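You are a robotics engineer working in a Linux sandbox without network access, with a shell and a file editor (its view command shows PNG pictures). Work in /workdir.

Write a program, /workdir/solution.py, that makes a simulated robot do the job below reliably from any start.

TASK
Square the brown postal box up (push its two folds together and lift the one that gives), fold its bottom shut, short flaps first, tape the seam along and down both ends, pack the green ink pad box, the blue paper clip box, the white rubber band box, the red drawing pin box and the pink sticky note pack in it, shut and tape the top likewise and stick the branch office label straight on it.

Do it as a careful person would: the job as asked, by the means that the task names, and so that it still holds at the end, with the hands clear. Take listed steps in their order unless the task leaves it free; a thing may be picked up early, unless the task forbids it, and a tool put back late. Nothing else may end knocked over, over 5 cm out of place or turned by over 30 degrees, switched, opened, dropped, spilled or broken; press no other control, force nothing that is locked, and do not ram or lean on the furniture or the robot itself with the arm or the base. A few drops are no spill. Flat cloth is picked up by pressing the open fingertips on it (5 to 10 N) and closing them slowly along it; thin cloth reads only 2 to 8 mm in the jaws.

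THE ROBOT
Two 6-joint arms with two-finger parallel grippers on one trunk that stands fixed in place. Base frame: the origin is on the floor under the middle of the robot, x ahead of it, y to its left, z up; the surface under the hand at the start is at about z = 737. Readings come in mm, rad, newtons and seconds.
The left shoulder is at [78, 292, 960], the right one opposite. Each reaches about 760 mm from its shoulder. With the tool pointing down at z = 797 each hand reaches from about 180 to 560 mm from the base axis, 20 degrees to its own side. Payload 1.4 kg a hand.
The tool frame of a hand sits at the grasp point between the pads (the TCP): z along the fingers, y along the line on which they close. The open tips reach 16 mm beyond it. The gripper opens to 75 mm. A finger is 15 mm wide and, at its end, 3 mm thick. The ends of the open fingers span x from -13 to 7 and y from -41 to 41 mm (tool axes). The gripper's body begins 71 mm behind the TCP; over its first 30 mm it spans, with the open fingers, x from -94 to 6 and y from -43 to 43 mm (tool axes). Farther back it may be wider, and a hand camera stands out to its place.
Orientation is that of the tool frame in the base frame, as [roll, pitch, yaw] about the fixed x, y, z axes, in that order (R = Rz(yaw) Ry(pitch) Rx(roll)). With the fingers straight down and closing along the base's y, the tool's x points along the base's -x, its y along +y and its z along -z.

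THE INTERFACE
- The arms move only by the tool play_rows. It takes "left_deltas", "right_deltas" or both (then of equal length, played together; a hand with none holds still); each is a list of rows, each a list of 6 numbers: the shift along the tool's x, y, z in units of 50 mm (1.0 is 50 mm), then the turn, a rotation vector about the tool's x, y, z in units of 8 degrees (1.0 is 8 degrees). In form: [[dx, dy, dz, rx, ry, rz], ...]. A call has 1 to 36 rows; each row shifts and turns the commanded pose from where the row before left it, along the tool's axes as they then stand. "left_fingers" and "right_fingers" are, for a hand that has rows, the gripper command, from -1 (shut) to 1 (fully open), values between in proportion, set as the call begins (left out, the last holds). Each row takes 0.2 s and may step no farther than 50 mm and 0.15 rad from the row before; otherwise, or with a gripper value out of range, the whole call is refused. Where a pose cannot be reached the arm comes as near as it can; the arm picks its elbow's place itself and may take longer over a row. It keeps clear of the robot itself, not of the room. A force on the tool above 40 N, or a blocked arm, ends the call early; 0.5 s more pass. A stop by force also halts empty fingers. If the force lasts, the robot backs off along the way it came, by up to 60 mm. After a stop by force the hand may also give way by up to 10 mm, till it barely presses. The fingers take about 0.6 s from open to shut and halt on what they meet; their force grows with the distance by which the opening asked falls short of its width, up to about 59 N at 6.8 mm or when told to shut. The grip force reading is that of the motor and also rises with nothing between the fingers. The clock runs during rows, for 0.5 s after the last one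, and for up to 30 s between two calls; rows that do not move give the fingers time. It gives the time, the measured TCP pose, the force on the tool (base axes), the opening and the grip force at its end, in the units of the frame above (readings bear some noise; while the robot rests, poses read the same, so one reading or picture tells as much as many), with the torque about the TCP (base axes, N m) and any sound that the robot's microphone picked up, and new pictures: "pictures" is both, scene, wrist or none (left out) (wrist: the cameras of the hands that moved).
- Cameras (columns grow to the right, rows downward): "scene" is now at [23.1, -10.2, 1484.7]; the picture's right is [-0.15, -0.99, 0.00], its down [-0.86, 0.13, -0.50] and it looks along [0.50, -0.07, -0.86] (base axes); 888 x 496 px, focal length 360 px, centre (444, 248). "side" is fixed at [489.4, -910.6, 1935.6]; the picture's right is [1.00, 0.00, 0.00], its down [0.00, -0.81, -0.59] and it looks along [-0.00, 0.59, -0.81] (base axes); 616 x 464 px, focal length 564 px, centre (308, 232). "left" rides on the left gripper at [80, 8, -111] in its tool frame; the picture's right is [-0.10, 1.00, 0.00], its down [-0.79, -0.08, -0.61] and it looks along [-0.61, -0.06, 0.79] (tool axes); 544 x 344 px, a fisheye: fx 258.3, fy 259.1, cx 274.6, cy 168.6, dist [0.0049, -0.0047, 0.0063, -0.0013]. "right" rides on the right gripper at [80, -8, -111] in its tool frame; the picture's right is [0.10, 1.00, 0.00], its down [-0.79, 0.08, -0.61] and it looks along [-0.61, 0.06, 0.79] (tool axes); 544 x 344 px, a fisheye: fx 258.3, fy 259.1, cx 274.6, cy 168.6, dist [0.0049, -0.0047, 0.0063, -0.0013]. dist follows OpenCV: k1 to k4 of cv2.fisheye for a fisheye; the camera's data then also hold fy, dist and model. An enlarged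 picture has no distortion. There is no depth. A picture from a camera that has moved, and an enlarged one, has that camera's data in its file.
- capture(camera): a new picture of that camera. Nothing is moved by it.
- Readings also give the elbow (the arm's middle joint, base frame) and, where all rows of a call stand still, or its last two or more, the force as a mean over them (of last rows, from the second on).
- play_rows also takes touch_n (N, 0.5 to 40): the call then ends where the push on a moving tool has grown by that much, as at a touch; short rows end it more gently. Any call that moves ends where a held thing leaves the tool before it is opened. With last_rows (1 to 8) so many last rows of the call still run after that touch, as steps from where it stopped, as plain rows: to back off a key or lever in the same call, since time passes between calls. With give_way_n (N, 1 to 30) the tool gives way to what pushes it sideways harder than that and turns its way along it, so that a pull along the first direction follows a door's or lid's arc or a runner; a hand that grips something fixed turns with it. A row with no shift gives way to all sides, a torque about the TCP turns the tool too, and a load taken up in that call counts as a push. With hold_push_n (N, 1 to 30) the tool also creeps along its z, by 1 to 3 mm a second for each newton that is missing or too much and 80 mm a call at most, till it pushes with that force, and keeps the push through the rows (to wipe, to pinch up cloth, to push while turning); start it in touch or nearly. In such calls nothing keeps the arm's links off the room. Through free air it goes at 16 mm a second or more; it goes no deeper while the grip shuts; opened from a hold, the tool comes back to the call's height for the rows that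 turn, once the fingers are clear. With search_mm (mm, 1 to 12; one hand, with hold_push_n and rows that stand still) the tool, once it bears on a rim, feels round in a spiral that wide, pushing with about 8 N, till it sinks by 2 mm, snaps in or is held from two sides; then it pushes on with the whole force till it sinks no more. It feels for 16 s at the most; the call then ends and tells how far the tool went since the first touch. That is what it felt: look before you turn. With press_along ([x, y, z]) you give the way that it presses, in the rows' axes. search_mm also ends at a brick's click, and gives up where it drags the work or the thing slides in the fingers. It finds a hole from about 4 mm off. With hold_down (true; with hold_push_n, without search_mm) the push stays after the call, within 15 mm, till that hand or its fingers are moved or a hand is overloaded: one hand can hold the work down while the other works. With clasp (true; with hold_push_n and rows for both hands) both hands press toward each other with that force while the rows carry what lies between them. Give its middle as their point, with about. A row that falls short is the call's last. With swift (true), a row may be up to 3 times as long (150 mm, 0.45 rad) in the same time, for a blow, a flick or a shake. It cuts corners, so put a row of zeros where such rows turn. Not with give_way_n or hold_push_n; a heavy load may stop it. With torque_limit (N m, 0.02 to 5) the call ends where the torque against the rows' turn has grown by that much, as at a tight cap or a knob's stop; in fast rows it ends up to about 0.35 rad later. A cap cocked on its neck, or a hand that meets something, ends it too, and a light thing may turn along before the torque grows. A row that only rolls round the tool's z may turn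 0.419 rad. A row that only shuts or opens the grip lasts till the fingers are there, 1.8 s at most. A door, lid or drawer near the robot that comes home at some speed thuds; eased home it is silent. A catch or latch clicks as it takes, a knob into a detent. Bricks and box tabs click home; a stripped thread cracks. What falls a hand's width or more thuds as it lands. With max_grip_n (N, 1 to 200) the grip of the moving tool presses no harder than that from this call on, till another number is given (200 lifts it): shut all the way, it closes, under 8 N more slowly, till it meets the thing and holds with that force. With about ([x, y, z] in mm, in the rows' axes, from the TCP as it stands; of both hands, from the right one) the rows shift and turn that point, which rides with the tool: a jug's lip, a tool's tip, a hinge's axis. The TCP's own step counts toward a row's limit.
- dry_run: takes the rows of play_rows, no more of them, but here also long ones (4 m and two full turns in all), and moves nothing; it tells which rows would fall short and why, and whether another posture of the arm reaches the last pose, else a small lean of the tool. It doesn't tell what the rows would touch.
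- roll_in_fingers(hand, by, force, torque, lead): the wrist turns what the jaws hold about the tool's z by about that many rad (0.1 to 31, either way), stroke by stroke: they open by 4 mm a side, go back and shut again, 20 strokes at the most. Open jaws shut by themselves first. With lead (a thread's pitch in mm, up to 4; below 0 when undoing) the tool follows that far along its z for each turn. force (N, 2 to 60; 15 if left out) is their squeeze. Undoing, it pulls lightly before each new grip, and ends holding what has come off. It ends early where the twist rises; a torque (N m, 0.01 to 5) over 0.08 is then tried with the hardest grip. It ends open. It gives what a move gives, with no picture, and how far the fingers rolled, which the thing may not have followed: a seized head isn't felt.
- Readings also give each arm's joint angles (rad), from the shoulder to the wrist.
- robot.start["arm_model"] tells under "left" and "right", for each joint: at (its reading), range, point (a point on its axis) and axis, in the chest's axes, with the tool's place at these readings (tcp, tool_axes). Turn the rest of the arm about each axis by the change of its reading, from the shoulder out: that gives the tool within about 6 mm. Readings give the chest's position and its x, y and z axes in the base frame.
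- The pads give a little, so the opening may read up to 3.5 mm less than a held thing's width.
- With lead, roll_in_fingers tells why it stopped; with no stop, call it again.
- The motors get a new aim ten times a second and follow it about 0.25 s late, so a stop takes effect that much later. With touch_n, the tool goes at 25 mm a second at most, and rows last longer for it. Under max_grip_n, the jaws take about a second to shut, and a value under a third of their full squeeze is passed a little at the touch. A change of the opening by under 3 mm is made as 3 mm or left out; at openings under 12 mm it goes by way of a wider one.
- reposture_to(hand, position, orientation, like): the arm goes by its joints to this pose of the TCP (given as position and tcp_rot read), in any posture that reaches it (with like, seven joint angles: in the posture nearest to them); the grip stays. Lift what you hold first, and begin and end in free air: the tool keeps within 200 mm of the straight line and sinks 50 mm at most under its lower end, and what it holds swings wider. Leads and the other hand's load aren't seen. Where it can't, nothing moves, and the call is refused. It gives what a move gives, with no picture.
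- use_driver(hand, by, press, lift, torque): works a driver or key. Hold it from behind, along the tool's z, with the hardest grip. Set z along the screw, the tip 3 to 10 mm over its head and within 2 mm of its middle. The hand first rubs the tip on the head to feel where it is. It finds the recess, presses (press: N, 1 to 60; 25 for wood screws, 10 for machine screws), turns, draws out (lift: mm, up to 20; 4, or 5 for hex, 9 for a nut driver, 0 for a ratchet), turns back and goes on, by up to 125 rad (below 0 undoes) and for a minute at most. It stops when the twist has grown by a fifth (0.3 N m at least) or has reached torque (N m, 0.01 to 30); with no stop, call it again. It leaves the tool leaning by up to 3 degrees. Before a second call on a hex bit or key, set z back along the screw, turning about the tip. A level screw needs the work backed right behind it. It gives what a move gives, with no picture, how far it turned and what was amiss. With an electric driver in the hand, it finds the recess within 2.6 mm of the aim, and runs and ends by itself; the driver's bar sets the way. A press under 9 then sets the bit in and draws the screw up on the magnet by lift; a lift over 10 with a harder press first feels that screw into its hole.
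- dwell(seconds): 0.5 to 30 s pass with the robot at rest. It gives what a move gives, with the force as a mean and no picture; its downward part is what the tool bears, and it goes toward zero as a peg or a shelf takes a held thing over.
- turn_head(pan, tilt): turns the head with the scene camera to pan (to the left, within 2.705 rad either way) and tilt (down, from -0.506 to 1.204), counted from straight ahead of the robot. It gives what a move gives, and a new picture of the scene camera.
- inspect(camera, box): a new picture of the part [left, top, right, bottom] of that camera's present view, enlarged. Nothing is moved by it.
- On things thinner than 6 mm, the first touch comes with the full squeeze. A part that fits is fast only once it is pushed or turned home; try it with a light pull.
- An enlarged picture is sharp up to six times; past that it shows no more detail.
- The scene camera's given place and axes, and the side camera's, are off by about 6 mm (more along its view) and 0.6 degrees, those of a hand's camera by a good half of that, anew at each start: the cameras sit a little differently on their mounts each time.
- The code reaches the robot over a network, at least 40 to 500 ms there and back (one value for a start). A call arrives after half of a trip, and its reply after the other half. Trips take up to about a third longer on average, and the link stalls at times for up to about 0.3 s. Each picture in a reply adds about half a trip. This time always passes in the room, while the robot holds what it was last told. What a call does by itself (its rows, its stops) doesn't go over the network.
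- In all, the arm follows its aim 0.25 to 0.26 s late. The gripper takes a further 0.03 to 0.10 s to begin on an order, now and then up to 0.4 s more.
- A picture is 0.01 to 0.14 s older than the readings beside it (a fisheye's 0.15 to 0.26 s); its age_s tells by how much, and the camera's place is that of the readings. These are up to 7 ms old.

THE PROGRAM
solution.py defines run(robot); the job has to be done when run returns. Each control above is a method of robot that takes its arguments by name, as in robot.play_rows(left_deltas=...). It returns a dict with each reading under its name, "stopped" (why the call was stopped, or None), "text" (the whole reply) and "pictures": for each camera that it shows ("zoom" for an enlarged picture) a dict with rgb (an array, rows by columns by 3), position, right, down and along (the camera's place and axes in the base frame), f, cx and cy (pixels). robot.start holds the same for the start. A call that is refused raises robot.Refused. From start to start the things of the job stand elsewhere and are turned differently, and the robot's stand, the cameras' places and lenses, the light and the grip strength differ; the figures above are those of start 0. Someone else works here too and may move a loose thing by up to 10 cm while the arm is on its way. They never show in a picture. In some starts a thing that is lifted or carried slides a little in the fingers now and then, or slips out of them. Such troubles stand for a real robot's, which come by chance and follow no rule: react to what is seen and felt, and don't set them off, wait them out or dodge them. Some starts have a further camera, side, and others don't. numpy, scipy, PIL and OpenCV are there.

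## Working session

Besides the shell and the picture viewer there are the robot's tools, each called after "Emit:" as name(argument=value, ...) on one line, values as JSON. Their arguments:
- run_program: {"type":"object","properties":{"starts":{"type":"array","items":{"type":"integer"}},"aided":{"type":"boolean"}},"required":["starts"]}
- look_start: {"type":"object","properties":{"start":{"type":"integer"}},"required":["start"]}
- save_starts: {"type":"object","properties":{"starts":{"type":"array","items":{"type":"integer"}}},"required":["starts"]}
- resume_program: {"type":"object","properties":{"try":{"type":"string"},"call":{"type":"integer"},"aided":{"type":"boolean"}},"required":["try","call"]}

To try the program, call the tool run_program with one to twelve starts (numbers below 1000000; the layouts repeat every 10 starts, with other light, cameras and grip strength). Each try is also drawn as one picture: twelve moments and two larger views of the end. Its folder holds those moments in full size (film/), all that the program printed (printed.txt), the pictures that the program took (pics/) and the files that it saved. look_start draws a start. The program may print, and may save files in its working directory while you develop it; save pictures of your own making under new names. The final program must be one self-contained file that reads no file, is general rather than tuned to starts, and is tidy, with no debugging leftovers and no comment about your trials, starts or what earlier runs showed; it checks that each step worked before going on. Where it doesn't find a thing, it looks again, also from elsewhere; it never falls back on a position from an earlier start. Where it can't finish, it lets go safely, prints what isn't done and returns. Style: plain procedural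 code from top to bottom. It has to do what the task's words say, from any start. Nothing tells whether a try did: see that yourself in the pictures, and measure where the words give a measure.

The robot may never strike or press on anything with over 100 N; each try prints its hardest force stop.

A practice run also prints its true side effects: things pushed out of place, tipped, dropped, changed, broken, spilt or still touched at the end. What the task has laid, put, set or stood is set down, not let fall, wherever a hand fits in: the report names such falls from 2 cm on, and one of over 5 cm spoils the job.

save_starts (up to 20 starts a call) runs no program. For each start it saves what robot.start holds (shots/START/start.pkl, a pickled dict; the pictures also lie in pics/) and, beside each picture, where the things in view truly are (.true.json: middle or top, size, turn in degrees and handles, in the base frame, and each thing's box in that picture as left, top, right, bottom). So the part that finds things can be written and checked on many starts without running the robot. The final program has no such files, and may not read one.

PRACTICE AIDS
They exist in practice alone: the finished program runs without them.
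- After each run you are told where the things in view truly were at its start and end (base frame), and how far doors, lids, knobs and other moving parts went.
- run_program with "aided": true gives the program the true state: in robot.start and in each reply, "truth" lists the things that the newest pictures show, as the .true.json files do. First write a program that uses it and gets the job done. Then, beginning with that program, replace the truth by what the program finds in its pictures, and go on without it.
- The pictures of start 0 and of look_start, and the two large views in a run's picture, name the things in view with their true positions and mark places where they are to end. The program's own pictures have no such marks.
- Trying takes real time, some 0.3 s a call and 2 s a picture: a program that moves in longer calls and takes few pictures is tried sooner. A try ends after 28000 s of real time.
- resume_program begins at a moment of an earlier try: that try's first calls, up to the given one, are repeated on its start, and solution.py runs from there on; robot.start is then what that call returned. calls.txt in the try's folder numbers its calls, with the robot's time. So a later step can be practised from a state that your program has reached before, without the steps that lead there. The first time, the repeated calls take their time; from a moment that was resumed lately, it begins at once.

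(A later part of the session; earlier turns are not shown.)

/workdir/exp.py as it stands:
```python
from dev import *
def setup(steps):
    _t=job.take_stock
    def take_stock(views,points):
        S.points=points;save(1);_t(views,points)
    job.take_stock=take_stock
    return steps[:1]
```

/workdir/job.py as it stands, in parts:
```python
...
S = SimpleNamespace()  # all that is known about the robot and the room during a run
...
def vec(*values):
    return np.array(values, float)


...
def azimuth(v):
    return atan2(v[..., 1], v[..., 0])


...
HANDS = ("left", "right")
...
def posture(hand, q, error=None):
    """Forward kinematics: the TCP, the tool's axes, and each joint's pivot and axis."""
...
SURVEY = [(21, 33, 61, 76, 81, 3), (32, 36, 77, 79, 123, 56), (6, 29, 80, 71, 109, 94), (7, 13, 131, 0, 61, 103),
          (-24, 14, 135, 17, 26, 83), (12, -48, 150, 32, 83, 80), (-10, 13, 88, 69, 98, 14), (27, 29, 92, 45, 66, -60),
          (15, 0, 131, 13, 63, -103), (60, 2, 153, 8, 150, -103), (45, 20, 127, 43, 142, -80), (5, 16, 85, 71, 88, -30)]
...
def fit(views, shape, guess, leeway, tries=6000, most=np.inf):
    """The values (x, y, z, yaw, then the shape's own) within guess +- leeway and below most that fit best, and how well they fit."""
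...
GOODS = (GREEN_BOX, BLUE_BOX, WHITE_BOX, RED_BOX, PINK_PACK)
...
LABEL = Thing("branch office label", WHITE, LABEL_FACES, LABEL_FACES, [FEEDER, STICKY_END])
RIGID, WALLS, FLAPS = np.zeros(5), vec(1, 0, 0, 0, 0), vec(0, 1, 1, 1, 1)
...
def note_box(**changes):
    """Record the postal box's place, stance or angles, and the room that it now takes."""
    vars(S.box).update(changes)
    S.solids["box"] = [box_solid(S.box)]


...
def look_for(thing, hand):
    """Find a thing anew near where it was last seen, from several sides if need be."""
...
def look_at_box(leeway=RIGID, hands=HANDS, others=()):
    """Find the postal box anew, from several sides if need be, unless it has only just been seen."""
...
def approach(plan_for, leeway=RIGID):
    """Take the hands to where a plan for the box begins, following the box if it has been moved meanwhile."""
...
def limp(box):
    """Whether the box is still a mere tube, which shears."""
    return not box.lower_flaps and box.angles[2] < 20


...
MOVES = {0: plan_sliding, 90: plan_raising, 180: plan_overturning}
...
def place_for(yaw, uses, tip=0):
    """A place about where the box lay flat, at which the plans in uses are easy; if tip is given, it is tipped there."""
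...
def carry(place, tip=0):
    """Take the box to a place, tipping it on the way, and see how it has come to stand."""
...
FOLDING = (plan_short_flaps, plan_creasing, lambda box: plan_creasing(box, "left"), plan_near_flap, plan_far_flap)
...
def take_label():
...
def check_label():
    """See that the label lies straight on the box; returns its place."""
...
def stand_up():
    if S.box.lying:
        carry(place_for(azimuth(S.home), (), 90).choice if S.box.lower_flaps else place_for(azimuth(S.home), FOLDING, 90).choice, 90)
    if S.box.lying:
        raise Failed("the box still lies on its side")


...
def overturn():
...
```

View /workdir/v/a.png

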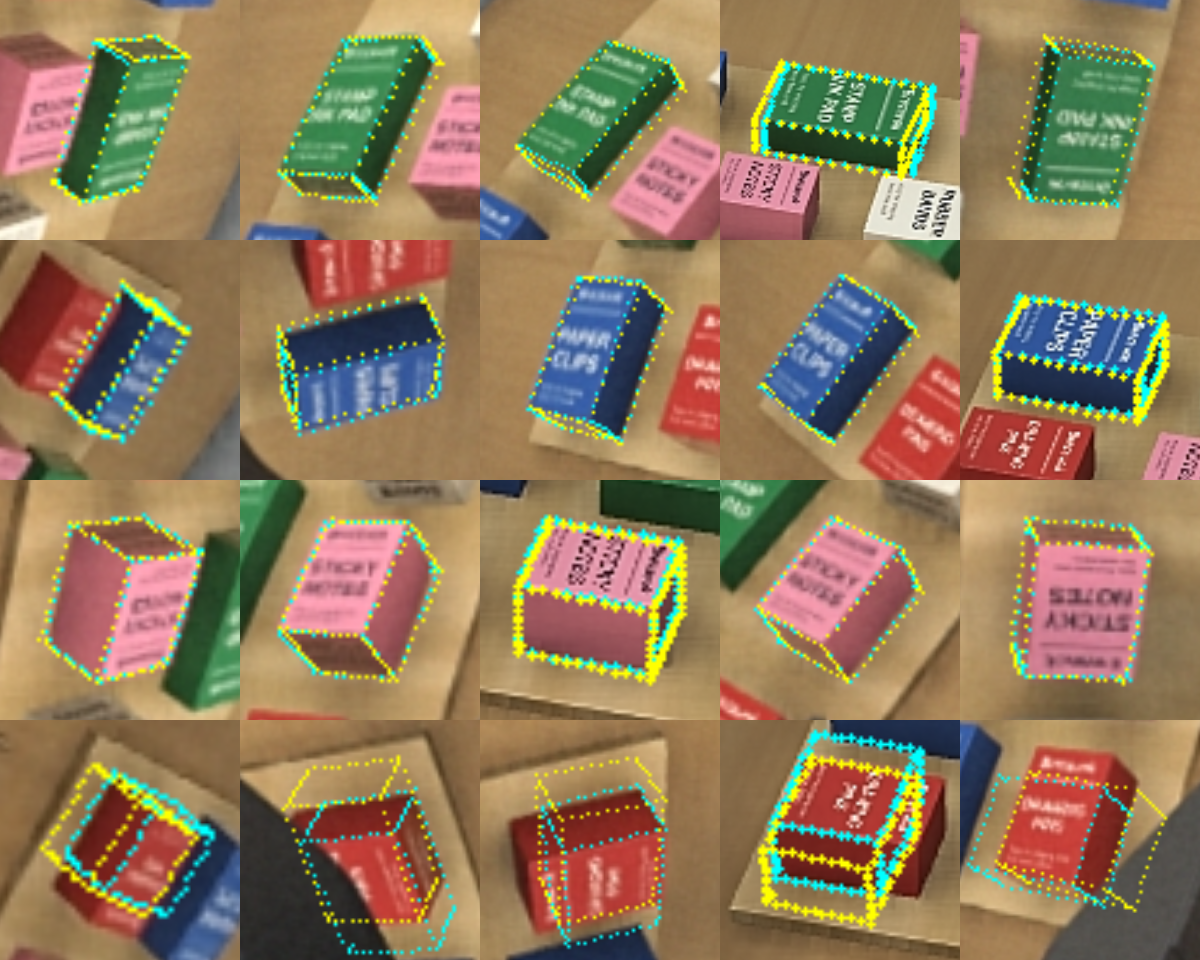

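```bash
cd /workdir && cat src/60_square.py src/75_pack.py; cat mock.py mocks.sh
```

```text
# ---------------------------------------------------------------- squaring the box up

def approach(plan_for, leeway=RIGID):
    """Take the hands to where a plan for the box begins, following the box if it has been moved meanwhile."""
    expected = np.inf
    for _ in range(4):
        look_at_box(leeway)
        paths, confirmed = feasible(plan_for()).paths, norm(S.box.place - expected) < 6
        views, expected = look_from(starts(paths)), S.box.place
        stays = fit_box(views + [close_up("scene", S.solids["box"][0].centre, 240)], RIGID) and norm(S.box.place - expected) < 14
        if stays or confirmed:
            note_box(place=expected)
            return paths
    raise Failed("the postal box does not stay in its place")


def fold_tool(hand, lean, tilt):
    """Fingers leaning away from the robot and tilted toward the box, so that one corner of their tips leads."""
    return turn(Y, -lean) @ turn(X, SIDE[hand] * tilt) @ pointing(0, 90, SIDE[hand] * 15)


def shearing(hand, lean, rest, angle, shift):
    """A hand's aim on its fold, in the lying box's frame, with the walls taken from their rest to this angle and the box shifted."""
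    along, onward = sin(angle) * Z - cos(angle) * Y, cos(angle) * Z + sin(angle) * Y
    force = onward * np.interp(angle, (rest, rest + 18, 112, 135), (0, 4.2, 4.2, 8))
    force -= along * np.interp(angle, (12, 35, 50, 80, 98, 112), (S.squeeze, 14, 11, 8, 11, 13))
    force *= np.clip((angle - rest + 5) / min(angle, 50), 0.35, 1)
    if hand == "left":
        lift = np.clip((angle - 65) / 15, 0, 1)  # the fingertip would stick if it slid on the table
        point, tilt, force = vec(0, 110, 9 * lift), 30, -force * Y - 2 * (1 - lift) * Z
    else:
        point, tilt = -110 * Y + 150 * along, np.interp(angle, (10, 90), (17, 42))
    return Aim(point + vec(-20, 0, 3.5) + shift, fold_tool(hand, lean, tilt), force, vec(7, SIDE[hand] * 3.5, 16), 0)


def plan_squaring(box):
    """The box is first nudged away from the tape gun; once its walls stand, it slides into the middle of its space."""
    rest = max(box.angles[0], 2)
    angles = [rest, rest + 8, rest + 18, *np.linspace(max(35, rest + 20), 80, 4), 98, 112, 122, 131]
    nudge = np.clip(50 - room_round(spot_on(box.place, vec(20, -110 - 150 * cos(rest), 20)[None]), ("box",)), 0, 15) * Y

    def leaning(hand, lean, slide):
        aims = [shearing(hand, lean, rest, angle, slide if angle > 90 else nudge) for angle in angles if hand == "right" or angle < 100]
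        hover = shifted(aims[0], vec(0, 5, 40)) if hand == "left" else shifted(aims[0], vec(0, -11, 40) - nudge)._replace(R=fold_tool(hand, lean, 6))
        plan = rate(paths_on(box.place, {hand: [hover] + aims}), ("box", "table", GUN.name))
        grazing = rate(plan.paths, ("box", "table")).ease + 6  # a finger may graze the heavy gun
        elbow = joints_for(hand, plan.paths[hand][1:5])[0][:, 2].min()  # a stretched arm misjudges its force
        return plan._replace(ease=min(plan.ease, grazing, (elbow - 70) / 3))

    def slid(slide):
        return both(lambda hand: easiest((leaning(hand, lean, slide) for lean in (15, 22, 28, 34, 40)), enough=4))
    return easiest(map(slid, (vec(0, -75, 0), vec(0, -100, 0), vec(-20, -120, 0))), enough=4)


def span():
    """How far apart the two hands' working points truly are."""
    return norm(feel("left").p - feel("right").p)


def feel_table(hovers):
    """Touch the table under hovering hands. Returns by how much each hand finds it higher than it was seen."""
    floors = {hand: shifted(aim, (S.table + 7 * abs(aim.R[2, 1]) - aim.p[2]) * Z) for hand, aim in hovers.items()}
    move({hand: [shifted(aim, 16 * Z)] for hand, aim in floors.items()}, mm=12)
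    settle(*floors)
    move({hand: [aim, pushing(aim, -4 * Z)] for hand, aim in floors.items()}, mm=6, rest=2)
    rise = {hand: feel(hand).p[2] - aim.p[2] for hand, aim in floors.items()}
    print("   rise", np.array(list(rise.values())))  # DEV
    if abs(rise["left"]) > 7:
        move({hand: [aim] for hand, aim in hovers.items()})
        raise Failed("the table is not where it was seen")
    return {hand: np.clip(rise.get(hand, rise["left"]), rise["left"] - 2.5, rise["left"] + 1.5) for hand in HANDS}


def bear_on_folds(paths):
    """Set the left fingertip at its fold, and push the box against it with the right one. Tells whether that stayed on the card's edge."""
    hover, left, right = paths["right"][0], paths["left"][1], paths["right"][1]
    move({"left": [shifted(left, 2 * Z), pushing(left, -3 * Z)], "right": [shifted(hover, (right.p - hover.p - 2) * Z)]}, mm=8)
    settle("right")
    move({"right": [shifted(right, -2 * Z), shifted(right, NIL)]}, mm=4)
    settle("right", within=0.6)
    before = feel("right").p - right.p  # DEV
    move({hand: [pushing(aims[1], aims[1].force * vec(share, share, 1)) for share in (0.1, 0.2, 0.35)] for hand, aims in paths.items()})
    print("   offset span %.1f" % span(), before, feel("right").p - right.p, feel("left").p - left.p)  # DEV
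    return abs(span() - norm(left.p - right.p)) < 10


def folds_give(paths):
    """Push the folds together and lift the right one. The walls rise only if the fingertip bears right in its crease."""
    note_box(angles=35 * WALLS)
    move(part(paths, 1, 5), mm=8)
    diagonal = feel("right").p - feel("left").p
    height, wall = diagonal[2], np.hypot(norm(diagonal[:2]) - 220, diagonal[2])
    print("   height %.1f span %.1f" % (height, wall), feel("right").p - S.arm["right"].aim.p, feel("right").force)  # DEV
    if height > 55 and abs(wall - 148) < height**2 / 1000 + 1:
        return True
    move({hand: aims[3:1:-1] for hand, aims in paths.items()}, mm=12)
    return False


def fold_past_square(paths):
    """The card springs back, so the walls are taken well past square before they are let go."""
    left, right = paths["left"][-1], paths["right"]
    trace("35")  # DEV
    move(part(paths, 5, 8), mm=14)
    move(part(paths, 8, 9), mm=14)
    trace("98")  # DEV
    note_box(place=S.box.place + np.r_[(left.p - paths["left"][1].p)[:2], 0, 0], angles=90 * WALLS)
    move({"left": [shifted(left, turn(Z, S.box.place[3]) @ vec(0, y, z)) for y, z in ((10, 5), (70, 55), (130, 95))]}, rest=0)
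    trace("alone")  # DEV
    move({"right": right[9:]}, mm=7, rest=2)
    trace("over")  # DEV
    easing = zip(right[:6:-1], (3, 0, 3, 15, 40), (6, 4, 2, 0, 0))
    move({"right": [pushing(shifted(aim, rise * Z), -press * Z) for aim, rise, press in easing]}, mm=12)


def stands_open():
    """See how far the walls of the lying box have stayed up, if they may have been raised at all."""
    if S.box.angles[0] > 6:
        note_box(angles=60 * WALLS)
        look_at_box(58 * WALLS)
    return S.box.angles[0] > 65


def square_up():
    offset = -0.5  # of the right fingertip over the crease
    for _ in range(7):
        if stands_open():
            return
        bring_box(S.box.place[3], plan_squaring, enough=1)
        paths = approach(lambda: plan_squaring(S.box), min(S.box.angles[0] - 2, 5) * WALLS)
        rise = feel_table(starts(paths) if S.box.angles[0] < 6 else {"left": paths["left"][0]})
        S.table += (rise["left"] + rise["right"]) / 2
        rise["right"] += offset
        paths = {hand: [aim._replace(p=aim.p + rise[hand] * Z) for aim in aims] for hand, aims in paths.items()}
        borne = bear_on_folds(paths)
        if borne and folds_give(paths):
            fold_past_square(paths)
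        else:
            move({hand: [shifted(aims[1], NIL), aims[0]] for hand, aims in paths.items()}, mm=12)
            offset, S.squeeze = (offset + 1.2, min(S.squeeze + 1.5, 23)) if borne else (offset - 1.5, S.squeeze)
    raise Failed("the flat box did not open")
# ---------------------------------------------------------------- packing
# The hand is nearly as long as the box, so its slant settles where along the box it sets a thing down.

FLOOR, PACKED_END = 7.5, -99
Slot = namedtuple("Slot", "slants across right_end bottom")


def size_of(good):
    _, _, length, width, _, height = good.blocks[0]
    return length, width, height


def packing_order():
    """The goods and their slots: two at the box's right end, the two nearest in its middle, and the last on top."""
    by_distance = sorted(GOODS, key=lambda good: norm(S.place[good.name][:3] - SHOULDER["left"]))
    first, second, last = sorted(by_distance[2:], key=size_of)
    slanting = (35, 41)
    ends = [(first, Slot(slanting, -33, PACKED_END, FLOOR)), (second, Slot(slanting, 33, PACKED_END, FLOOR))]
    middles = [(good, Slot(range(0, int((80 - size_of(other)[0]) / 1.7), 3), slot.across, PACKED_END + size_of(other)[0] + 9, FLOOR))
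               for good, (other, slot) in zip(by_distance[1::-1], ends)]
    return ends + middles + [(last, Slot(slanting, 26, PACKED_END, FLOOR + size_of(second)[2]))]


def plan_packing(box, good, slot):
    """The way down into a slot; the choice is the grip that goes with it."""
    length, width, height = size_of(good)
    touching = [other.name for other in GOODS] + ["box", "table"]

    def plan(slant):
        along = max(-6 - 1.7 * slant, -62)
        grip = Aim(vec(min(slot.right_end - along, -13) + length / 2, 0, max(21, height - 5)), pointing(0, 90 - slant), NIL, NIL, width + 20)
        way = [Aim(vec(slot.across * share, along, z), turn(Y, -slot.across / 4) @ pointing(-90, 90 - lean), NIL, NIL, 0) for share, z, lean
               in ((0.5, 215, max(slant, 25)), (0.7, 110, max(slant, 6)), (0.8, 75, slant), (1, slot.bottom + grip.p[2], slant))]
        pick, put = rate({"left": [aim_on(S.place[good.name], grip)]}, touching), rate(paths_on(box.place, {"left": way}), touching, grip)
        return put._replace(ease=min(put.ease + 3, pick.ease + 9, room_beside(box_solid(box), pick.paths)))
    return easiest(map(plan, slot.slants))


def plan_all_packing(box):
    return Plan(min(plan_packing(box, good, slot).ease for good, slot in S.packing), {})


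def holds(good):
    """Whether the left fingers have a good, which may have come to lie on its side."""
    return min(abs(gap("left") + 1 - size) for size in size_of(good)[1:]) < 4.5


def put_in(good, slot):
    bring_box(azimuth(S.home), plan_all_packing, enough=0)
    _, paths, grip = plan_packing(S.box, good, slot)
    aim = reach_for(good, "left", grip, 65 * Z)
    move({"left": [over(aim, 30), aim]}, mm=15)
    settle("left")
    fingers("left", 0, rows=5, max_grip_n=22)
    print("   gap", gap("left"))  # DEV
    if not holds(good):
        move({"left": [aim, over(aim)]})
        raise Failed(f"the fingers missed the {good.name}")
    S.arm["left"].load = Load(good, grip, 0.6, -grip.p @ grip.R, np.array([np.r_[(15 * Z - grip.p) @ grip.R, 30]]))
    del S.solids[good.name]
    move({"left": [over(S.arm["left"].aim, 70)]}, mm=15, rest=0)
    travel(starts(paths))
    move(part(paths, 1, 3), mm=12)
    settle("left")
    goal = paths["left"][-1]
    move({"left": [over(goal, 4), pushing(goal, -1.5 * Z)]}, mm=7)
    short, loose = feel("left").p - goal.p, gap("left") + 9
    print("   down", grip.p, short, feel("left").force)  # DEV
    trace("in")  # DEV
    if norm(short[:2]) > 25 or slot.bottom + short[2] + size_of(good)[2] > 84 or not holds(good):
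        raise Failed(f"the {good.name} did not go into the box")
    S.arm["left"].load, S.place[good.name] = None, np.r_[goal.p[:2], S.table, 0]
    goal = over(goal, max(0, short[2] - 3))
    move({"left": [opened(goal, loose)]}, rest=2, max_grip_n=200)
    move({"left": [opened(aim, loose) for aim in [over(goal, 22)] + paths["left"][-2::-1]]}, mm=14, rest=0)


def packed(good):
    """Whether a good is in the box. One that has left the fingers near its rim or beside it is looked for."""
    def depth():
        return -distance(box_solid(S.box), S.place[good.name][:3] + 70 * Z)
    look_at_box(8 * FLAPS, hands=("left",))
    if good.name not in S.solids and depth() < 25:
        try:
            look_for(good, "left")
        except Failed:
            return depth() > -100  # so near to the box, only its walls can hide it
    return depth() > 0


def pack_next():
    good, slot = S.packing[0]
    if not packed(good):
        put_in(good, slot)
    if not packed(good):
        raise Failed(f"the {good.name} lies beside the box")
    S.solids.pop(good.name, None)
    del S.packing[0]
"""kinematic mock of the whole job on the true layouts: python3 mock.py [-v] layouts..."""
from off import *
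import json,io
V='-v' in sys.argv
def truth(n):
    T={}
    for m in(n,n+10,n+20,n+30):
        for f in glob.glob(f'/workdir/shots/{m}/pics/*.true.json'):
            j=json.load(open(f))
            for t in (j if isinstance(j,list) else j['things']): T.setdefault(t['name'].replace('brown postal box ',''),t)
    return T
LAY={0:(417,-60,-99,359,-502,-75),1:(568,119,-65,605,-331,-74),2:(469,143,-76,580,-300,-52),3:(478,71,-102,406,-366,-100),4:(556,168,-80,691,-254,-83),5:(402,53,-83,471,-401,-57),6:(457,-46,-87,492,-503,-90),7:(441,-59,-105,344,-509,-75),8:(458,-89,-111,320,-496,-99),9:(481,-118,-94,451,-566,-80)}
M=SimpleNamespace()
def why(covers):
    r={'arms':between(*covers['left'],*covers['right']).min()}
    for h,(c,ra) in covers.items():
        r[h[0]+'self']=between(c[:,:10],ra[:10],c[:,14:],ra[14:]).min()
        for n in S.solids:
            k=slice(4,23) if n=='box' or n in M.touch else slice(4,None)
            for so in S.solids[n]:
                if n=='box' and M.nobox: continue
                r[h[0]+':'+n[:6]]=min(r.get(h[0]+':'+n[:6],99),(distance(so,c[:,k])-ra[k]).min())
    return r
def play(paths,**o):
    S.heard+='rip';M.rows+=max(map(len,paths.values()))+3.5;M.calls+=1;S.reply=[];cov={}
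    for h in HANDS:
        a=paths.get(h,[S.arm[h].aim]);q,m=joints_for(h,a);cov[h]=cover(h,q,[x.gap for x in a])
        i=m.argmin();j=np.minimum(q[i]-JOINT_MIN,JOINT_MAX-q[i]);k=h[0]+(f'q{j.argmin()+1}' if j.min()<=m[i] else 'reach');M.r[k]=min(M.r.get(k,99),m[i])
        S.arm[h].q,S.arm[h].aim=q[-1],a[-1]
        if a[-1].gap is not None: M.was[h]=S.arm[h].gap or M.was[h];S.arm[h].gap=a[-1].gap
    for k,v in why(cov).items(): M.r[k]=min(M.r.get(k,99),v)
job.play=play;job.settle=lambda *a,**k:None;job.feel=lambda h,at=None:S.arm[h].aim;job.close_up=lambda *a:None
job.look_from=lambda g,pace=1:(job.travel({**{h:resting(h) for h in HANDS if not S.arm[h].load},**g}),[0]*len(g))[1];job.fit_box=lambda v,l,*a:(l[0]>50 and note_box(angles=90*WALLS),True)[1];job.find=lambda t,*a,**k:S.place[t.name]
off_fit=job.fit;job.fit=lambda v,s,g,*a:Fit(g,1,1);D.trace=False;job.gap=lambda h:3 if M.was[h] in(44,36) else 21.8 if h=='right' else M.was[h]-20
for name in ('bare_stretches','check_tape','check_packed','check_label','check_feeder'): setattr(job,name,lambda *a,**k:None)
job.line_up=lambda v:[[[aim_on(S.box.place+vec(0,0,middle(S.box)+47.3,0),a) for a in l] for l in h] for h in (FIRST_HALF,SECOND_HALF)]
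job.whiteness=lambda *a:1;job.check_label=lambda:label_place(S.box)
def setup(n):
    T=truth(n);vars(S).clear();S.table=T['green ink pad box']['centre'][2]-19;S.place={};S.box_seen=0;S.heard='';S.rubbing=None;S.squeeze=18;S.strip_laid=False;S.setbacks=0;S.random=np.random.default_rng(0);S.reply=1;L=LAY[n];M.was={h:75 for h in HANDS}
    S.solids={"robot": solids_of([PLATFORM, MAST], np.zeros(4))}
    S.arm={h:SimpleNamespace(error=USUAL_ERROR,load=None,gap=75,heading=np.zeros(6),q=vec(*SURVEY[-1])) for h in HANDS}
    for h in HANDS: p=posture(h,S.arm[h].q);S.arm[h].aim=Aim(p.p,p.R,at=NIL)
    for g in GOODS: t=T[g.name];job.note(g,vec(*t['centre'][:2],S.table+8,wrap(t['yaw']+90,180)))
    G={0:(357,-327,-9),1:(577,-171,13),4:(603,-110,15),6:(447,-336,2),8:(382,-359,-10),9:(448,-388,-5)}.get(n,(*spot_on(vec(*L[:2],0,L[2]+90),vec(0,-280,0))[:2],L[2]+90));t=T.get('red tape gun',dict(centre=G,yaw=G[2]));job.note(GUN,vec(*t['centre'][:2],S.table,t['yaw']));job.note(LABEL,vec(*L[3:5],S.table,L[5]+90))
    c=vec(*L[:2],S.table,L[2]+90);S.box=SimpleNamespace(place=np.r_[spot_on(c,75*Y),c[3]],lying=True,lower_flaps=0,angles=2*WALLS);note_box()
    g=np.array([S.place[x.name] for x in GOODS]);S.solids['wall']=solids_of([(0,410,2000,400,-500,1000)],g.mean(0))
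    S.solids['card']=solids_of([(300,0,200,460,0,100),(340,0,200,460,0,200),(380,0,200,460,0,290)],c);note_homes()
class E(float):
    def __repr__(s): return '%d%s'%(max(s,-99),s.why)
    def __add__(s,o): return mk(float(s)+o,s.why)
def mk(v,w): e=E(v);e.why=w;return e
_rate=job.rate
def rate(paths,touching=(),choice=None,load=None):
    P=_rate(paths,touching,choice,load);r={};cov={}
    for h,a in paths.items():
        q,m=joints_for(h,a);i=m.argmin();j=np.minimum(q[i]-JOINT_MIN,JOINT_MAX-q[i]);k=j.argmin()
        r[h[0]+(f'q{k+1}'+'-+'[int(q[i,k]>(JOINT_MIN+JOINT_MAX)[k]/2)] if j.min()<=m[i] else 'reach')+f'@{i}']=m[i]-1
        if P.ease<-15 and m.min()<-15: break
        cov[h]=c,ra=cover(h,q,[x.gap for x in a],load if h=='right' else None)
        def put(n,v): r[f'{h[0]}:{n}@{v.argmin()}']=v.min()
        put('self',between(c[:,:10],ra[:10],c[:,14:],ra[14:]));c,ra=c[:,4:],ra[4:]
        for n in S.solids:
            if n not in touching: put(n[:3],np.min([(distance(s,c)-ra).min(1) for s in S.solids[n]],0))
        put('table',(c[...,2]-ra-S.table)[:,ra>(9 if 'table' in touching else 0)].min(1))
    if len(cov)==2: put('arms',between(*cov['left'],*cov['right']))
    return P._replace(ease=mk(P.ease,min(r,key=r.get)))
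job.rate=rate
def room(box,poses):
    low,high=extent(box);B=np.array([c+((low+high)/2+LATTICE*(high-low)/2-middle(box)*Z)@R.T for c,R in poses]);b=B[-1]
    r={n[:4]:min(distance(s,B).min() for s in S.solids[n])-5 for n in S.solids if n!='box'};r['edge']=within_table(b[[0,4,30,34,-35,-31,-5,-1]])+45
    k=min(r,key=r.get);return mk(r[k],k)
job.box_room=room
def boxat(x,y,yaw,lower=0,angles=90*WALLS): return SimpleNamespace(place=vec(x,y,S.table,yaw),lying=False,lower_flaps=lower,angles=angles)
def at(n,i): vars(S).clear();vars(S).update(pickle.load(open(f'/tmp/m_{n}_{i}.pkl','rb')))
def bare():
    for n in list(S.solids):
        if n!='robot': del S.solids[n]
if __name__=='__main__':
  for n in [int(a) for a in sys.argv[1:] if a!='-v'] or range(10):
    setup(n);M.rows=M.calls=0;print('L',n,S.home.round());t0=time.time()
    for i,(name,fn,*a) in list(enumerate(STEPS))[1:]:
        pickle.dump(vars(S),open(f'/tmp/m_{n}_{i}.pkl','wb'));M.r={};M.touch=[GUN.name] if 'gun' in fn.__name__ or 'tape' in fn.__name__ else [];M.nobox=any(k in fn.__name__ for k in('pack','fold_','square','stand','overt','set_for','turn_f','turn_b','tape'));t=time.time();err=''
        try:
            with contextlib.redirect_stdout(io.StringIO()) as o: fn(*a)
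        except Failed as e: err='FAILED '+str(e)[:20]+' @'+','.join(f.name for f in traceback.extract_tb(e.__traceback__)[2:-1])+' '
        err+=' '.join(dict.fromkeys(l.split()[-1] for l in o.getvalue().split('\n') if 'ease' in l))
        low={k:int(v) for k,v in M.r.items() if v<-2.9 and not ('pack_n' in fn.__name__ and k[2:5] in 'pin whi blu red gre')}
        if V or low or err: print(f'  {i} {fn.__name__} {(S.box.place-S.home)[[0,1,3]].round().astype(int)} {time.time()-t:.0f}s',low or '',err)
        if 'FAILED' in err: break
    print(f'  sim {M.rows*.2:.0f}s calls {M.calls} cpu {time.time()-t0:.0f}s')
#!/bin/bash
cd /workdir; echo ${@:-0 1 2 3 4 5 6 7 8 9} | tr ' ' '\n' | OMP_NUM_THREADS=1 OPENBLAS_NUM_THREADS=1 xargs -P2 -I{} sh -c 'python3 mock.py $V {} > /tmp/mock_{}.txt 2>&1'
for n in ${@:-0 1 2 3 4 5 6 7 8 9}; do grep -v ' pack .*} $' /tmp/mock_$n.txt | grep -v '^    \|^  File' | grep -v "s {'lself': -2} $" | awk '!/pack_next/||!s[$NF]++' | grep -v ' square_up\|  sim '; done
```

```bash
cd /workdir && grep -n "others\|12 \* WALLS" src/*.py; ./ed <<'EOF'
sub('55','''    place, _, quality = fit(chosen, lambda values: np.array([thing.faces]), guess, vec(5 + rise, 5 + rise, rise, 7), 300)
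''','''    guesses = [guess] + [guess + (0, 0, 0, 90)] * (thing in GOODS)  # its colour hardly tells which way a squat good lies
    fits = [fit(chosen, lambda values: np.array([thing.faces]), guess, vec(5 + rise, 5 + rise, rise, 7), 300) for guess in guesses]
    place, _, quality = max(fits, key=lambda result: result.support)
''')
sub('55','spin=30, others=()):\n    """Fit the postal box to the pictures, as it is noted or in one of the other stances; leeway is that of its angles."""',
 'spin=30):\n    """Fit the postal box to the pictures, as it is noted or in another stance that it may have taken; leeway is that of its angles."""')
sub('55','np.r_[S.box.place[:2], S.table, S.box.place[3], box.angles]','np.r_[box.place[:2], S.table, box.place[3], box.angles]')
sub('55','for box in (S.box, *others)]','for box in (S.box, *S.stances)]')
sub('55','lying=box.lying, lower_flaps=box.lower_flaps)\n','lying=box.lying, lower_flaps=box.lower_flaps)\n        S.stances = []\n')
sub('55','hands=HANDS, others=()):','hands=HANDS):')
sub('55','30 + 20 * attempt, others):','30 + 20 * attempt):')
sub('55','''    """Look round with both hands, calibrate, and find everything on the table."""
    views = []
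    for angles in SURVEY:
        poses = {hand: posture(hand, vec(*angles)) for hand in HANDS}
''','''    """Look round with both hands, on further attempts from a little elsewhere; calibrate, and find everything on the table."""
    views = []
    for angles in SURVEY:
        poses = {hand: posture(hand, angles + S.random.uniform(-4, 4, 6) * min(S.setbacks, 1)) for hand in HANDS}
''')
sub('62','''def moved(box''','''def slack(box):
    """The leeway that the box's angles have after it has been handled."""
    return 12 * WALLS * limp(box)


def moved(box''')
sub('62','''    paths = approach(lambda: MOVES[tip](S.box, place), 12 * WALLS * limp(S.box))
    start, stances = S.box.place, [moved(S.box, place, angle) for angle in range(0, tip + 1, 90)]
''','''    paths = approach(lambda: MOVES[tip](S.box, place), slack(S.box))
    start, S.stances = S.box.place, [moved(S.box, place, angle) for angle in range(0, tip + 1, 90)]
    S.solids["box"] += map(box_solid, S.stances)
''')
sub('62','''    note_box(**vars(stances[-1]))
    look_at_box(12 * WALLS * limp(S.box), others=stances[:-1])
''','''    note_box(**vars(S.stances.pop()))
    look_at_box(slack(S.box))
''')
sub('90','''def stand_up():
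    if S.box.lying:
        carry(place_for(azimuth(S.home), (), 90).choice if S.box.lower_flaps else place_for(azimuth(S.home), FOLDING, 90).choice, 90)
''','''def stand_up():
    look_at_box(slack(S.box))
    if S.box.lying:
        carry(place_for(azimuth(S.home), () if S.box.lower_flaps else FOLDING, 90).choice, 90)
''')
sub('90','''def overturn():
''','''def overturn():
    look_at_box()
''')
sub('90','S.place, S.box_seen, S.heard, S.strip_laid = {}, None, "", False','S.place, S.stances, S.box_seen, S.heard, S.strip_laid = {}, [], None, "", False')
sub('80','''def take_label():
    look_for(LABEL, "right")
''','''def take_label():
''')
sub('80','''    if not arm.load:
        take_label()
''','''    if not arm.load:
        try:
            look_for(LABEL, "right")
        except Failed:  # after a mishap it may already lie on the box
            return check_label()
        take_label()
''')
EOF
sed -i 's/S.setbacks=0;/S.setbacks=0;S.stances=[];/' dev.py mock.py stress.py; grep -c "S.stances" dev.py mock.py stress.py; cat src/70_tape.py
```

```text
src/10_arm.py:42:    """Where the arm's first joint is and how it is turned; with its own errors unless others are given."""
src/55_things.py:193:    """Pictures of a point for each hand in points, swung outward round it by one of its swings; further attempts give others."""
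src/55_things.py:219:def fit_box(views, leeway, reach=110, spin=30, others=()):
src/55_things.py:222:                 np.r_[reach, reach, 3, spin, leeway], int(reach * spin * 2), SPRUNG_BACK), box) for box in (S.box, *others)]
src/55_things.py:230:def look_at_box(leeway=RIGID, hands=HANDS, others=()):
src/55_things.py:237:        if fit_box(views + [close_up("scene", middle, 240)], leeway, 110 + 30 * attempt, 30 + 20 * attempt, others):
src/62_carry.py:49:    """A hand pinches a flap that points along -x in the first of these poses, and takes it through the others."""
src/62_carry.py:252:    paths = approach(lambda: MOVES[tip](S.box, place), 12 * WALLS * limp(S.box))
src/62_carry.py:261:    look_at_box(12 * WALLS * limp(S.box), others=stances[:-1])
src/70_tape.py:302:    look_at_box(vec(0, 6, 6, 0, 0), others=[S.untaped])
dev.py:1
mock.py:1
stress.py:1
# ---------------------------------------------------------------- taping

ROLLER = vec(141.5, -50.5, 29)
GUN_BALLS = np.array([(x, -17.7, 29, 20) for x in (-140, -110, -80, -45)] + [(122, -38, 29, 28)]
                     + [(36.5 + x, 8.5 + y, 29, 30) for x in (-20, 20) for y in (-20, 20)])
# The gun lies with its handle toward the robot and can only be taken with the camera over the handle.
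# The wrist reaches round both ends of the box only with the camera toward the roller, so the gun is turned first.
WORKING_GRIP = Aim(vec(-52, -17.7, 26), pointing(0, 88, 180), NIL, NIL, 60)
# The steeper a plain grip is, the farther back and up it has to be for the fingers' broad backs to clear the roll.
PLAIN_GRIPS = [shifted(WORKING_GRIP, vec(-back, 0, up))._replace(R=pointing(0, dip))
               for dip, back, up in ((75, 5, 3), (60, 0, 0), (90, 8, 11), (102, 22, 11))]
GUN_RIMS = np.array([face for centre, radius in ((HUB, 54), (ROLLER, 12)) for z in (5, 53) for face in ring(vec(*centre[:2], z), radius)]
                    + [np.array([(20, -43, 5), (141, -62, 5), (141, -62, 53), (20, -43, 53)])])


def gun_load(grip):
    return Load(GUN, grip, 4.3, (vec(8, -5, 29) - grip.p) @ grip.R, np.c_[(GUN_BALLS[:, :3] - grip.p) @ grip.R, GUN_BALLS[:, 3]])


def rolling(along, height, lean, force=NIL):
    """The gun's roller over the seam, from the middle of the box's top; the handle leans forward."""
    gun = axes(-X, -cos(lean) * Z - sin(lean) * Y)
    return Aim(vec(0, along, height), gun @ WORKING_GRIP.R, force, (ROLLER - WORKING_GRIP.p) @ WORKING_GRIP.R, 0)


ON_END, ON_TOP, TAB = 6.5 * Y, Y - 7 * Z, 57
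# The stroke in two halves of three legs each; the soft wrist gets round the corners only without pressing.
FIRST_HALF = [[rolling(-149, 15, 8), rolling(-146, -TAB, 0), rolling(-126, -TAB, 0), rolling(-125.5, -TAB, 0, ON_END), rolling(-125.5, -4, 5, ON_END)],
              [rolling(-126, -2, 5), rolling(-124, 16, 8), rolling(-114, 24, 10), rolling(-96, 20, 10)],
              [rolling(-93, 12, 10), rolling(-91, 12, 10, ON_TOP), rolling(10, 12, 5, ON_TOP)]]
SECOND_HALF = [[rolling(10, 12, 5, ON_TOP), rolling(100, 12, 30, ON_TOP * Z)],
               [rolling(103, 16, 40), rolling(124, 12, 52), rolling(129, -10, 55), rolling(125.5, -12, 55, -ON_END), rolling(125.5, -TAB, 55, -ON_END)],
               [rolling(130, -TAB, 30, -ON_END), rolling(135, -TAB, 30), rolling(180, 25 - TAB, 25)]]


def plan_taping(box):
    """The gun's stroke; the left hand first holds both flaps shut, then steadies the box from beside the seam."""
    top = box.place + vec(0, 0, middle(box) + 47.3, 0)

    def plan(stroke, rise, holds):
        alone = rate(paths_on(top, {"right": stroke}), ("box", "table", GUN.name), load=gun_load(WORKING_GRIP))
        if alone.ease < -4:
            return alone
        ways = ({"left": [hold] * len(stroke) + [over(hold, rise)] * 2, "right": stroke + stroke[::len(stroke) - 1]} for hold in holds)
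        return easiest(rate(paths_on(top, way), ("box", "table", GUN.name), load=gun_load(WORKING_GRIP)) for way in ways)

    first = plan(sum(FIRST_HALF, []), 70, (Aim(vec(0, 78, 4), pointing(heading, dip), -21 * Z, TIP, 75)
                                           for heading, dip in by_preference((-95, -110, -80), (45, 35, 55))))
    second = plan(sum(SECOND_HALF, []), 40, (Aim(vec(60, along, 4), pointing(heading, dip), -18 * Z, TIP, 0)
                                             for along, heading, dip in by_preference((20, -20), (-150, -130, -170, -115), (35, 45, 25))))
    return Plan(min(first.ease, second.ease), {}, (starts(first.paths), starts(second.paths)))


def gun_room(place, *grips):
    """The room that the gun has at a place, and the hand in these grips on it."""
    balls = spot_on(place, GUN_BALLS[:, :3])
    room = min(room_round(balls, (GUN.name,), GUN_BALLS[:, 3] + 6), within_table(balls[3:]) + 30, 10)
    return min([room] + [plan_gun_grip(grip, place).ease if room > -4 else room - 20 for grip in grips])


def turned_place():
    """A place near its own at which the gun lies turned for the working grip, out of the box's way."""
    home, grip = S.gun_home, S.arm["right"].load.grip

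    def plan(x, y, spin):
        place = home + vec(0, 0, 0, spin)
        place[:3] += spot_on(home, grip.p + vec(x, y, 0)) - spot_on(place, grip.p)
        apart = norm(spot_on(place, GUN_BALLS[:, :3]) - S.home[:3]).min()
        return Plan(gun_room(place, grip, WORKING_GRIP) + apart / 40 - 5, {}, place)
    choices = itertools.product(range(-100, 161, 20), range(-140, 41, 20), range(0, 141, 10))
    return feasible(easiest(itertools.starmap(plan, choices), np.inf)).choice


def free_place(near):
    """A place for the gun in the hand, as near to this one as the other things now allow."""
    places = [near + vec(x, y, 0, spin) for x, y, spin in by_preference(*[(0, 12, -12, 26, -26)] * 2, (0, 10, -10, 20, -20))]
    return easiest((Plan(gun_room(place, S.arm["right"].load.grip), {}, place) for place in places), enough=-3).choice


def check_feeder():
    """The label's feeder stands next to the gun; see whether it has been moved."""
    last = S.place[LABEL.name]
    place = find(LABEL, [S.view["right"], close_up("scene", last[:3], 240)], last[:3], 130)
    if place is not None:
        note(LABEL, place)


def fetch(thing, hand):
    """Draw a thing toward a hand's shoulder, with slanting jaws shut lightly on it."""
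    place, (x, y, _, width, bottom, _) = S.place[thing.name], thing.blocks[0]

    def plan(heading, dip, roll, swing):
        here = aim_on(place, Aim(vec(x, y, bottom + 12), turn(X, roll) @ pointing(heading, dip), NIL, TIP, width + 23))
        pull = 80 * level(azimuth(SHOULDER[hand] - here.p) + swing)
        there, body = shifted(here, pull), spot_on(place, np.vstack(thing.faces)) + pull
        way = [over(here), here] + [opened(here, 0)] * 6 + [opened(there, 0)] + [there] * 3 + [over(there)]
        room = min(room_round(body, (thing.name,)), within_table([there.p]) + 30)
        return Plan(min(rate({hand: way}, (thing.name, "table")).ease, max(room, -3)), {hand: way}, pull)
    rolls = (0, 20, -20, 38, -38) if thing is GUN else (0, 10, -10)
    _, paths, pull = feasible(easiest(itertools.starmap(plan, by_preference((0, 180), (58, 70), rolls, (0, 35, -35)))))
    travel(starts(paths))
    move(part(paths, 1), mm=10, max_grip_n=10)
    note(thing, place + np.r_[pull, 0])


def bring_in_reach(thing, hand, grip):
    """Find a thing, and fetch it if it has come to lie too far off for a grip; returns its place."""
    for _ in range(4):
        look_for(thing, hand)
        aim = aim_on(S.place[thing.name], grip)
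        if joints_for(hand, [aim])[1][0] > -6:
            return S.place[thing.name]
        if thing is LABEL or norm((aim.p - SHOULDER[hand])[:2]) < 400:
            break
        fetch(thing, hand)
    raise Failed(f"the {thing.name} lies out of this grip's reach")


def reach_for(thing, hand, grip, back):
    """Take a hand to where its way to a grip on a thing begins, and see that the thing has stayed where it was."""
    planned = S.place[thing.name]
    for _ in range(2):
        expected = bring_in_reach(thing, hand, grip)
        if norm(expected - planned) > 20:
            raise Failed(f"the {thing.name} has been moved")
        views = look_from({hand: aim_on(expected, shifted(grip, back))})
        place, _, quality = fit(views, lambda _: np.array([thing.faces]), expected, vec(20, 20, 3, 10), 600)
        print("   stays", place - expected, "q %.2f" % quality)  # DEV
        if quality > 0.22 and norm(place - expected) < 7:
            note(thing, expected + 0.7 * (place - expected))
            break
    return aim_on(S.place[thing.name], grip)


def take_gun(grip):
    aim = reach_for(GUN, "right", grip, 70 * Z)
    check_feeder()
    if not S.gun_taken:  # if it has been shifted meanwhile, it goes back near both of its places
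        shift = S.place[GUN.name] - S.gun_home
        S.gun_home, S.gun_taken = S.place[GUN.name] - shift * 25 / max(norm(shift[:2]), 50), True
    move({"right": [over(aim, 30), aim]}, mm=15)
    settle("right")
    fingers("right", 0, max_grip_n=200)
    print("   gun gap", gap("right"))  # DEV
    if not 16 < gap("right") < 27:
        move({"right": [aim, over(aim)]})
        raise Failed("the fingers missed the tape gun's handle")
    S.arm["right"].load = gun_load(grip)
    del S.solids[GUN.name]


def set_down(hand, place):
    """Lower what a hand holds on to a place just below, and leave it there."""
    thing, grip = S.arm[hand].load[:2]
    aim = opened(aim_on(place, grip), 0)
    move({hand: [over(aim, 12), aim]}, mm=8)
    S.arm[hand].load = None
    note(thing, place)
    move({hand: [aim, opened(aim, grip.gap)]}, rest=2)
    move({hand: [over(opened(aim, grip.gap))]})


def put_back(hand):
    thing, grip = S.arm[hand].load[:2]
    place = free_place(S.gun_rest) if thing is GUN else S.place[thing.name]
    travel({hand: over(opened(aim_on(place, grip), 0), 70)}, pace=0.7)
    set_down(hand, place)


def plan_gun_grip(grip, *places):
    aims = [aim_on(place, grip) for place in places]
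    plan = rate({"right": aims + [over(aim) for aim in aims]}, (GUN.name, "table"), grip, NOTHING)
    return plan._replace(ease=min(plan.ease, room_beside(S.solids["robot"][0], plan.paths) - 22))


def turn_gun(near):
    """Lift the gun a little, or over what is in the way, and lay it down at a place near by."""
    S.gun_rest, start, place, grip = near, S.place[GUN.name], free_place(near), S.arm["right"].load.grip
    if abs(place[3] - start[3]) > 160 or min(gun_room(start + (place - start) * share, grip) for share in (0.25, 0.5, 0.75)) < -4:
        move({"right": [over(S.arm["right"].aim, 90)]}, mm=12)
        return put_back("right")
    move({"right": [over(S.arm["right"].aim, 15)]}, mm=8)
    move({"right": [over(opened(aim_on(place, grip), 0), 15)]}, mm=12, deg=5)
    set_down("right", place)


def put_gun_home():
    take_gun(easiest((plan_gun_grip(grip, S.place[GUN.name], S.gun_home) for grip in PLAIN_GRIPS + [WORKING_GRIP]), enough=2).choice)
    turn_gun(S.gun_home)
    look_for(GUN, "right")
    miss = S.place[GUN.name] - S.gun_home
    if norm(miss[:2]) > 45 or abs(wrap(miss[3])) > 26:
        raise Failed("the tape gun is not back in its place")


TAPE_TINT = vec(0.17, -0.3, 0)


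def bare_stretches():
    """Look along the seam and down both ends; returns how many of these three stretches are seen to lack tape."""
    top = S.box.place + vec(0, 0, middle(S.box) + 47.3, 0)
    views = look_at({hand: spot_on(top, -80 * SIDE[hand] * Y) for hand in HANDS}, 330, swings={"right": (65, 50, 30, 0)})
    stretches = [(Z, np.arange(-100, 101, 10)[:, None] * Y)] + [(end, 114 * end - np.arange(8, 30, 3)[:, None] * Z) for end in (Y, -Y)]
    bare = 0
    for normal, line in stretches:
        shares = []
        for view in views:
            points = spot_on(top, line[:, None] + vec(0, -45, 45)[:, None] * X)
            pixels = project(view, points)
            facing = unit(view.p - points[:, 0]) @ turn(Z, top[3]) @ normal
            seen = (sample(np.float32(~arm_mask(view)), pixels) > 0.9).all(1) & (facing > 0.25)
            colour = sample(tints(view), pixels) @ TAPE_TINT / dot(TAPE_TINT, TAPE_TINT)
            if seen.mean() > 0.5:
                shares.append((colour[:, 0] - colour[:, 1:].mean(1) > 0.4)[seen].mean())
                print("   tape", normal.astype(int), "%.1f %.1f" % (shares[-1], np.median(colour[:, 0] - colour[:, 1:].mean(1))), end="")  # DEV
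        bare += max(shares, default=1) < 0.8
    return bare


def seat_in_jaws(views, shape, leeway, least):
    """How what the right hand holds has slid and pivoted. Its shape is given in the tool's frame and may have further values."""
    tool = feel("right", NIL)

    def held(seats):
        return tool.p + (shape(seats[:, 4:]) @ turn(Y, -seats[:, 3:4])[:, None] + seats[:, None, None, :3]) @ tool.R.T
    values, _, quality = fit(views, held, np.zeros(4 + len(leeway)), np.r_[np.zeros(4), leeway], 3000)
    print("   seat", values[4:], "q %.2f" % quality)  # DEV
    S.seats = getattr(S, "seats", [])[-1:] + [(views, tool, S.arm["right"].load.grip)]  # DEV
    return values[4:8] * (quality > least)


def reseated(aim, seat, most=20):
    """The aim that takes a held thing to the same place although it has slid and pivoted; the hand turns by most at the most."""
    return aim._replace(R=aim.R @ turn(Y, -np.clip(seat[3], -most, most)), at=turn(Y, seat[3]) @ aim.at + seat[:3])


def line_up(along_seam):
    """The gun may have pivoted in the jaws and the box sways under the left hand; see both, and bend the stroke to them."""
    expected = S.box.place + vec(0, 0, middle(S.box) - 47.3, 0)
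    scene = close_up("scene", spot_on(expected, vec(0, -70, 130)), 170)
    place = fit([scene], carton(False, 90), np.r_[expected, 90 * (WALLS + FLAPS)], np.r_[12, 12, 1, 4, RIGID], 600).values[:4]
    print("   line up", (place - expected), end="")  # DEV
    seat = seat_in_jaws([along_seam, scene], lambda _: (GUN_RIMS - WORKING_GRIP.p) @ WORKING_GRIP.R, vec(6, 4, 6, 15), 0.08)
    top, seat = place + vec(0, 0, 2 * 47.3, 0), seat * (0, 0, 1, 1)
    return [[[aim_on(top, reseated(aim, seat, 6)) for aim in leg] for leg in half] for half in (FIRST_HALF, SECOND_HALF)]


def roll_along(leg, hold, leeway=26):
    """Lead the roller through these aims against the left hand's hold; returns what was heard."""
    S.heard = ""
    move({"right": leg, "left": resisting(hold, leg, 0.55)}, mm=7, deg=4)
    print("   leg", ((feel("right").p - leg[-1].p) @ turn(Z, S.box.place[3])).round(), S.heard.replace("rip", "r").replace(", ", ""), end="")  # DEV
    if astray("right") > leeway:
        raise Failed("the tape gun's roller has left its way")
    return S.heard


def lay_strip(first, second):
    """Roll one strip up the right end, along the seam and down the left end. Tells whether it was heard to stick all the way."""
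    hold, brace = first["left"], second["left"]
    _, along_seam = look_from({"right": first["right"], "left": over(hold, 70)}, pace=0.7)
    midway = level(S.box.place[3]) * 38 * (sin(S.box.angles[1]) - sin(S.box.angles[2]))  # between the flaps' edges
    move({"left": [shifted(hold, midway + rise * Z) for rise in (60, 0 if shut(S.box) else 30)] + [hold]}, mm=8)
    (climb, corner, along), second_half = line_up(along_seam)
    trace("held")  # DEV
    sounds = [roll_along(climb, hold), roll_along(corner, hold, 35)]
    if (corner[-1].p - feel("right").p) @ level(S.box.place[3] + 90) > 14:  # the tape's pull has kept the roller below the edge
        sounds.append(roll_along([over(corner[-2], 10), over(corner[-1], 8)], hold))
    sounds.append(roll_along(along, hold))
    trace("half")  # DEV
    move({"left": [over(hold, 0), over(hold, 40)]})
    travel({"left": over(brace, 30)}, rest=0)
    move({"left": [over(brace, 0), brace]}, mm=10)
    sounds += [roll_along(leg, brace) for leg in second_half]
    trace("taped")  # DEV
    move({"left": [over(brace, 0), over(brace, 40)]})
    first_end, *seam, second_end, _ = sounds
    return first_end.endswith("rip") and "snap" not in "".join(seam) and second_end.startswith("rip")


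def use_gun():
    """Take the gun, lay a strip and put the gun down again."""
    if GUN.name not in S.solids:
        look_for(GUN, "right")
    if plan_gun_grip(WORKING_GRIP, S.place[GUN.name]).ease < -2:
        take_gun(easiest((plan_gun_grip(grip, S.place[GUN.name]) for grip in PLAIN_GRIPS), enough=2).choice)
        turn_gun(turned_place())
    look_at_box(vec(0, 8, 8, 0, 0))
    bring_box(azimuth(S.home) + 55, plan_taping, enough=-1)
    halves, S.untaped = feasible(plan_taping(S.box)).choice, moved(S.box, S.box.place)
    take_gun(WORKING_GRIP)
    move({"right": [over(S.arm["right"].aim, 90)]}, mm=15)
    S.strip_laid = lay_strip(*halves)
    note_box(angles=90 * (WALLS + FLAPS))
    travel({"left": resting("left")})
    put_back("right")


def tape_seam():
    if not S.strip_laid:
        use_gun()
    look_at_box(vec(0, 6, 6, 0, 0), others=[S.untaped])
    sound, S.strip_laid = S.strip_laid and shut(S.box) and not bare_stretches(), False
    if not sound:
        raise Failed("the tape does not hold the seam from end to end")
    note_box(angles=90 * (WALLS + FLAPS))
```

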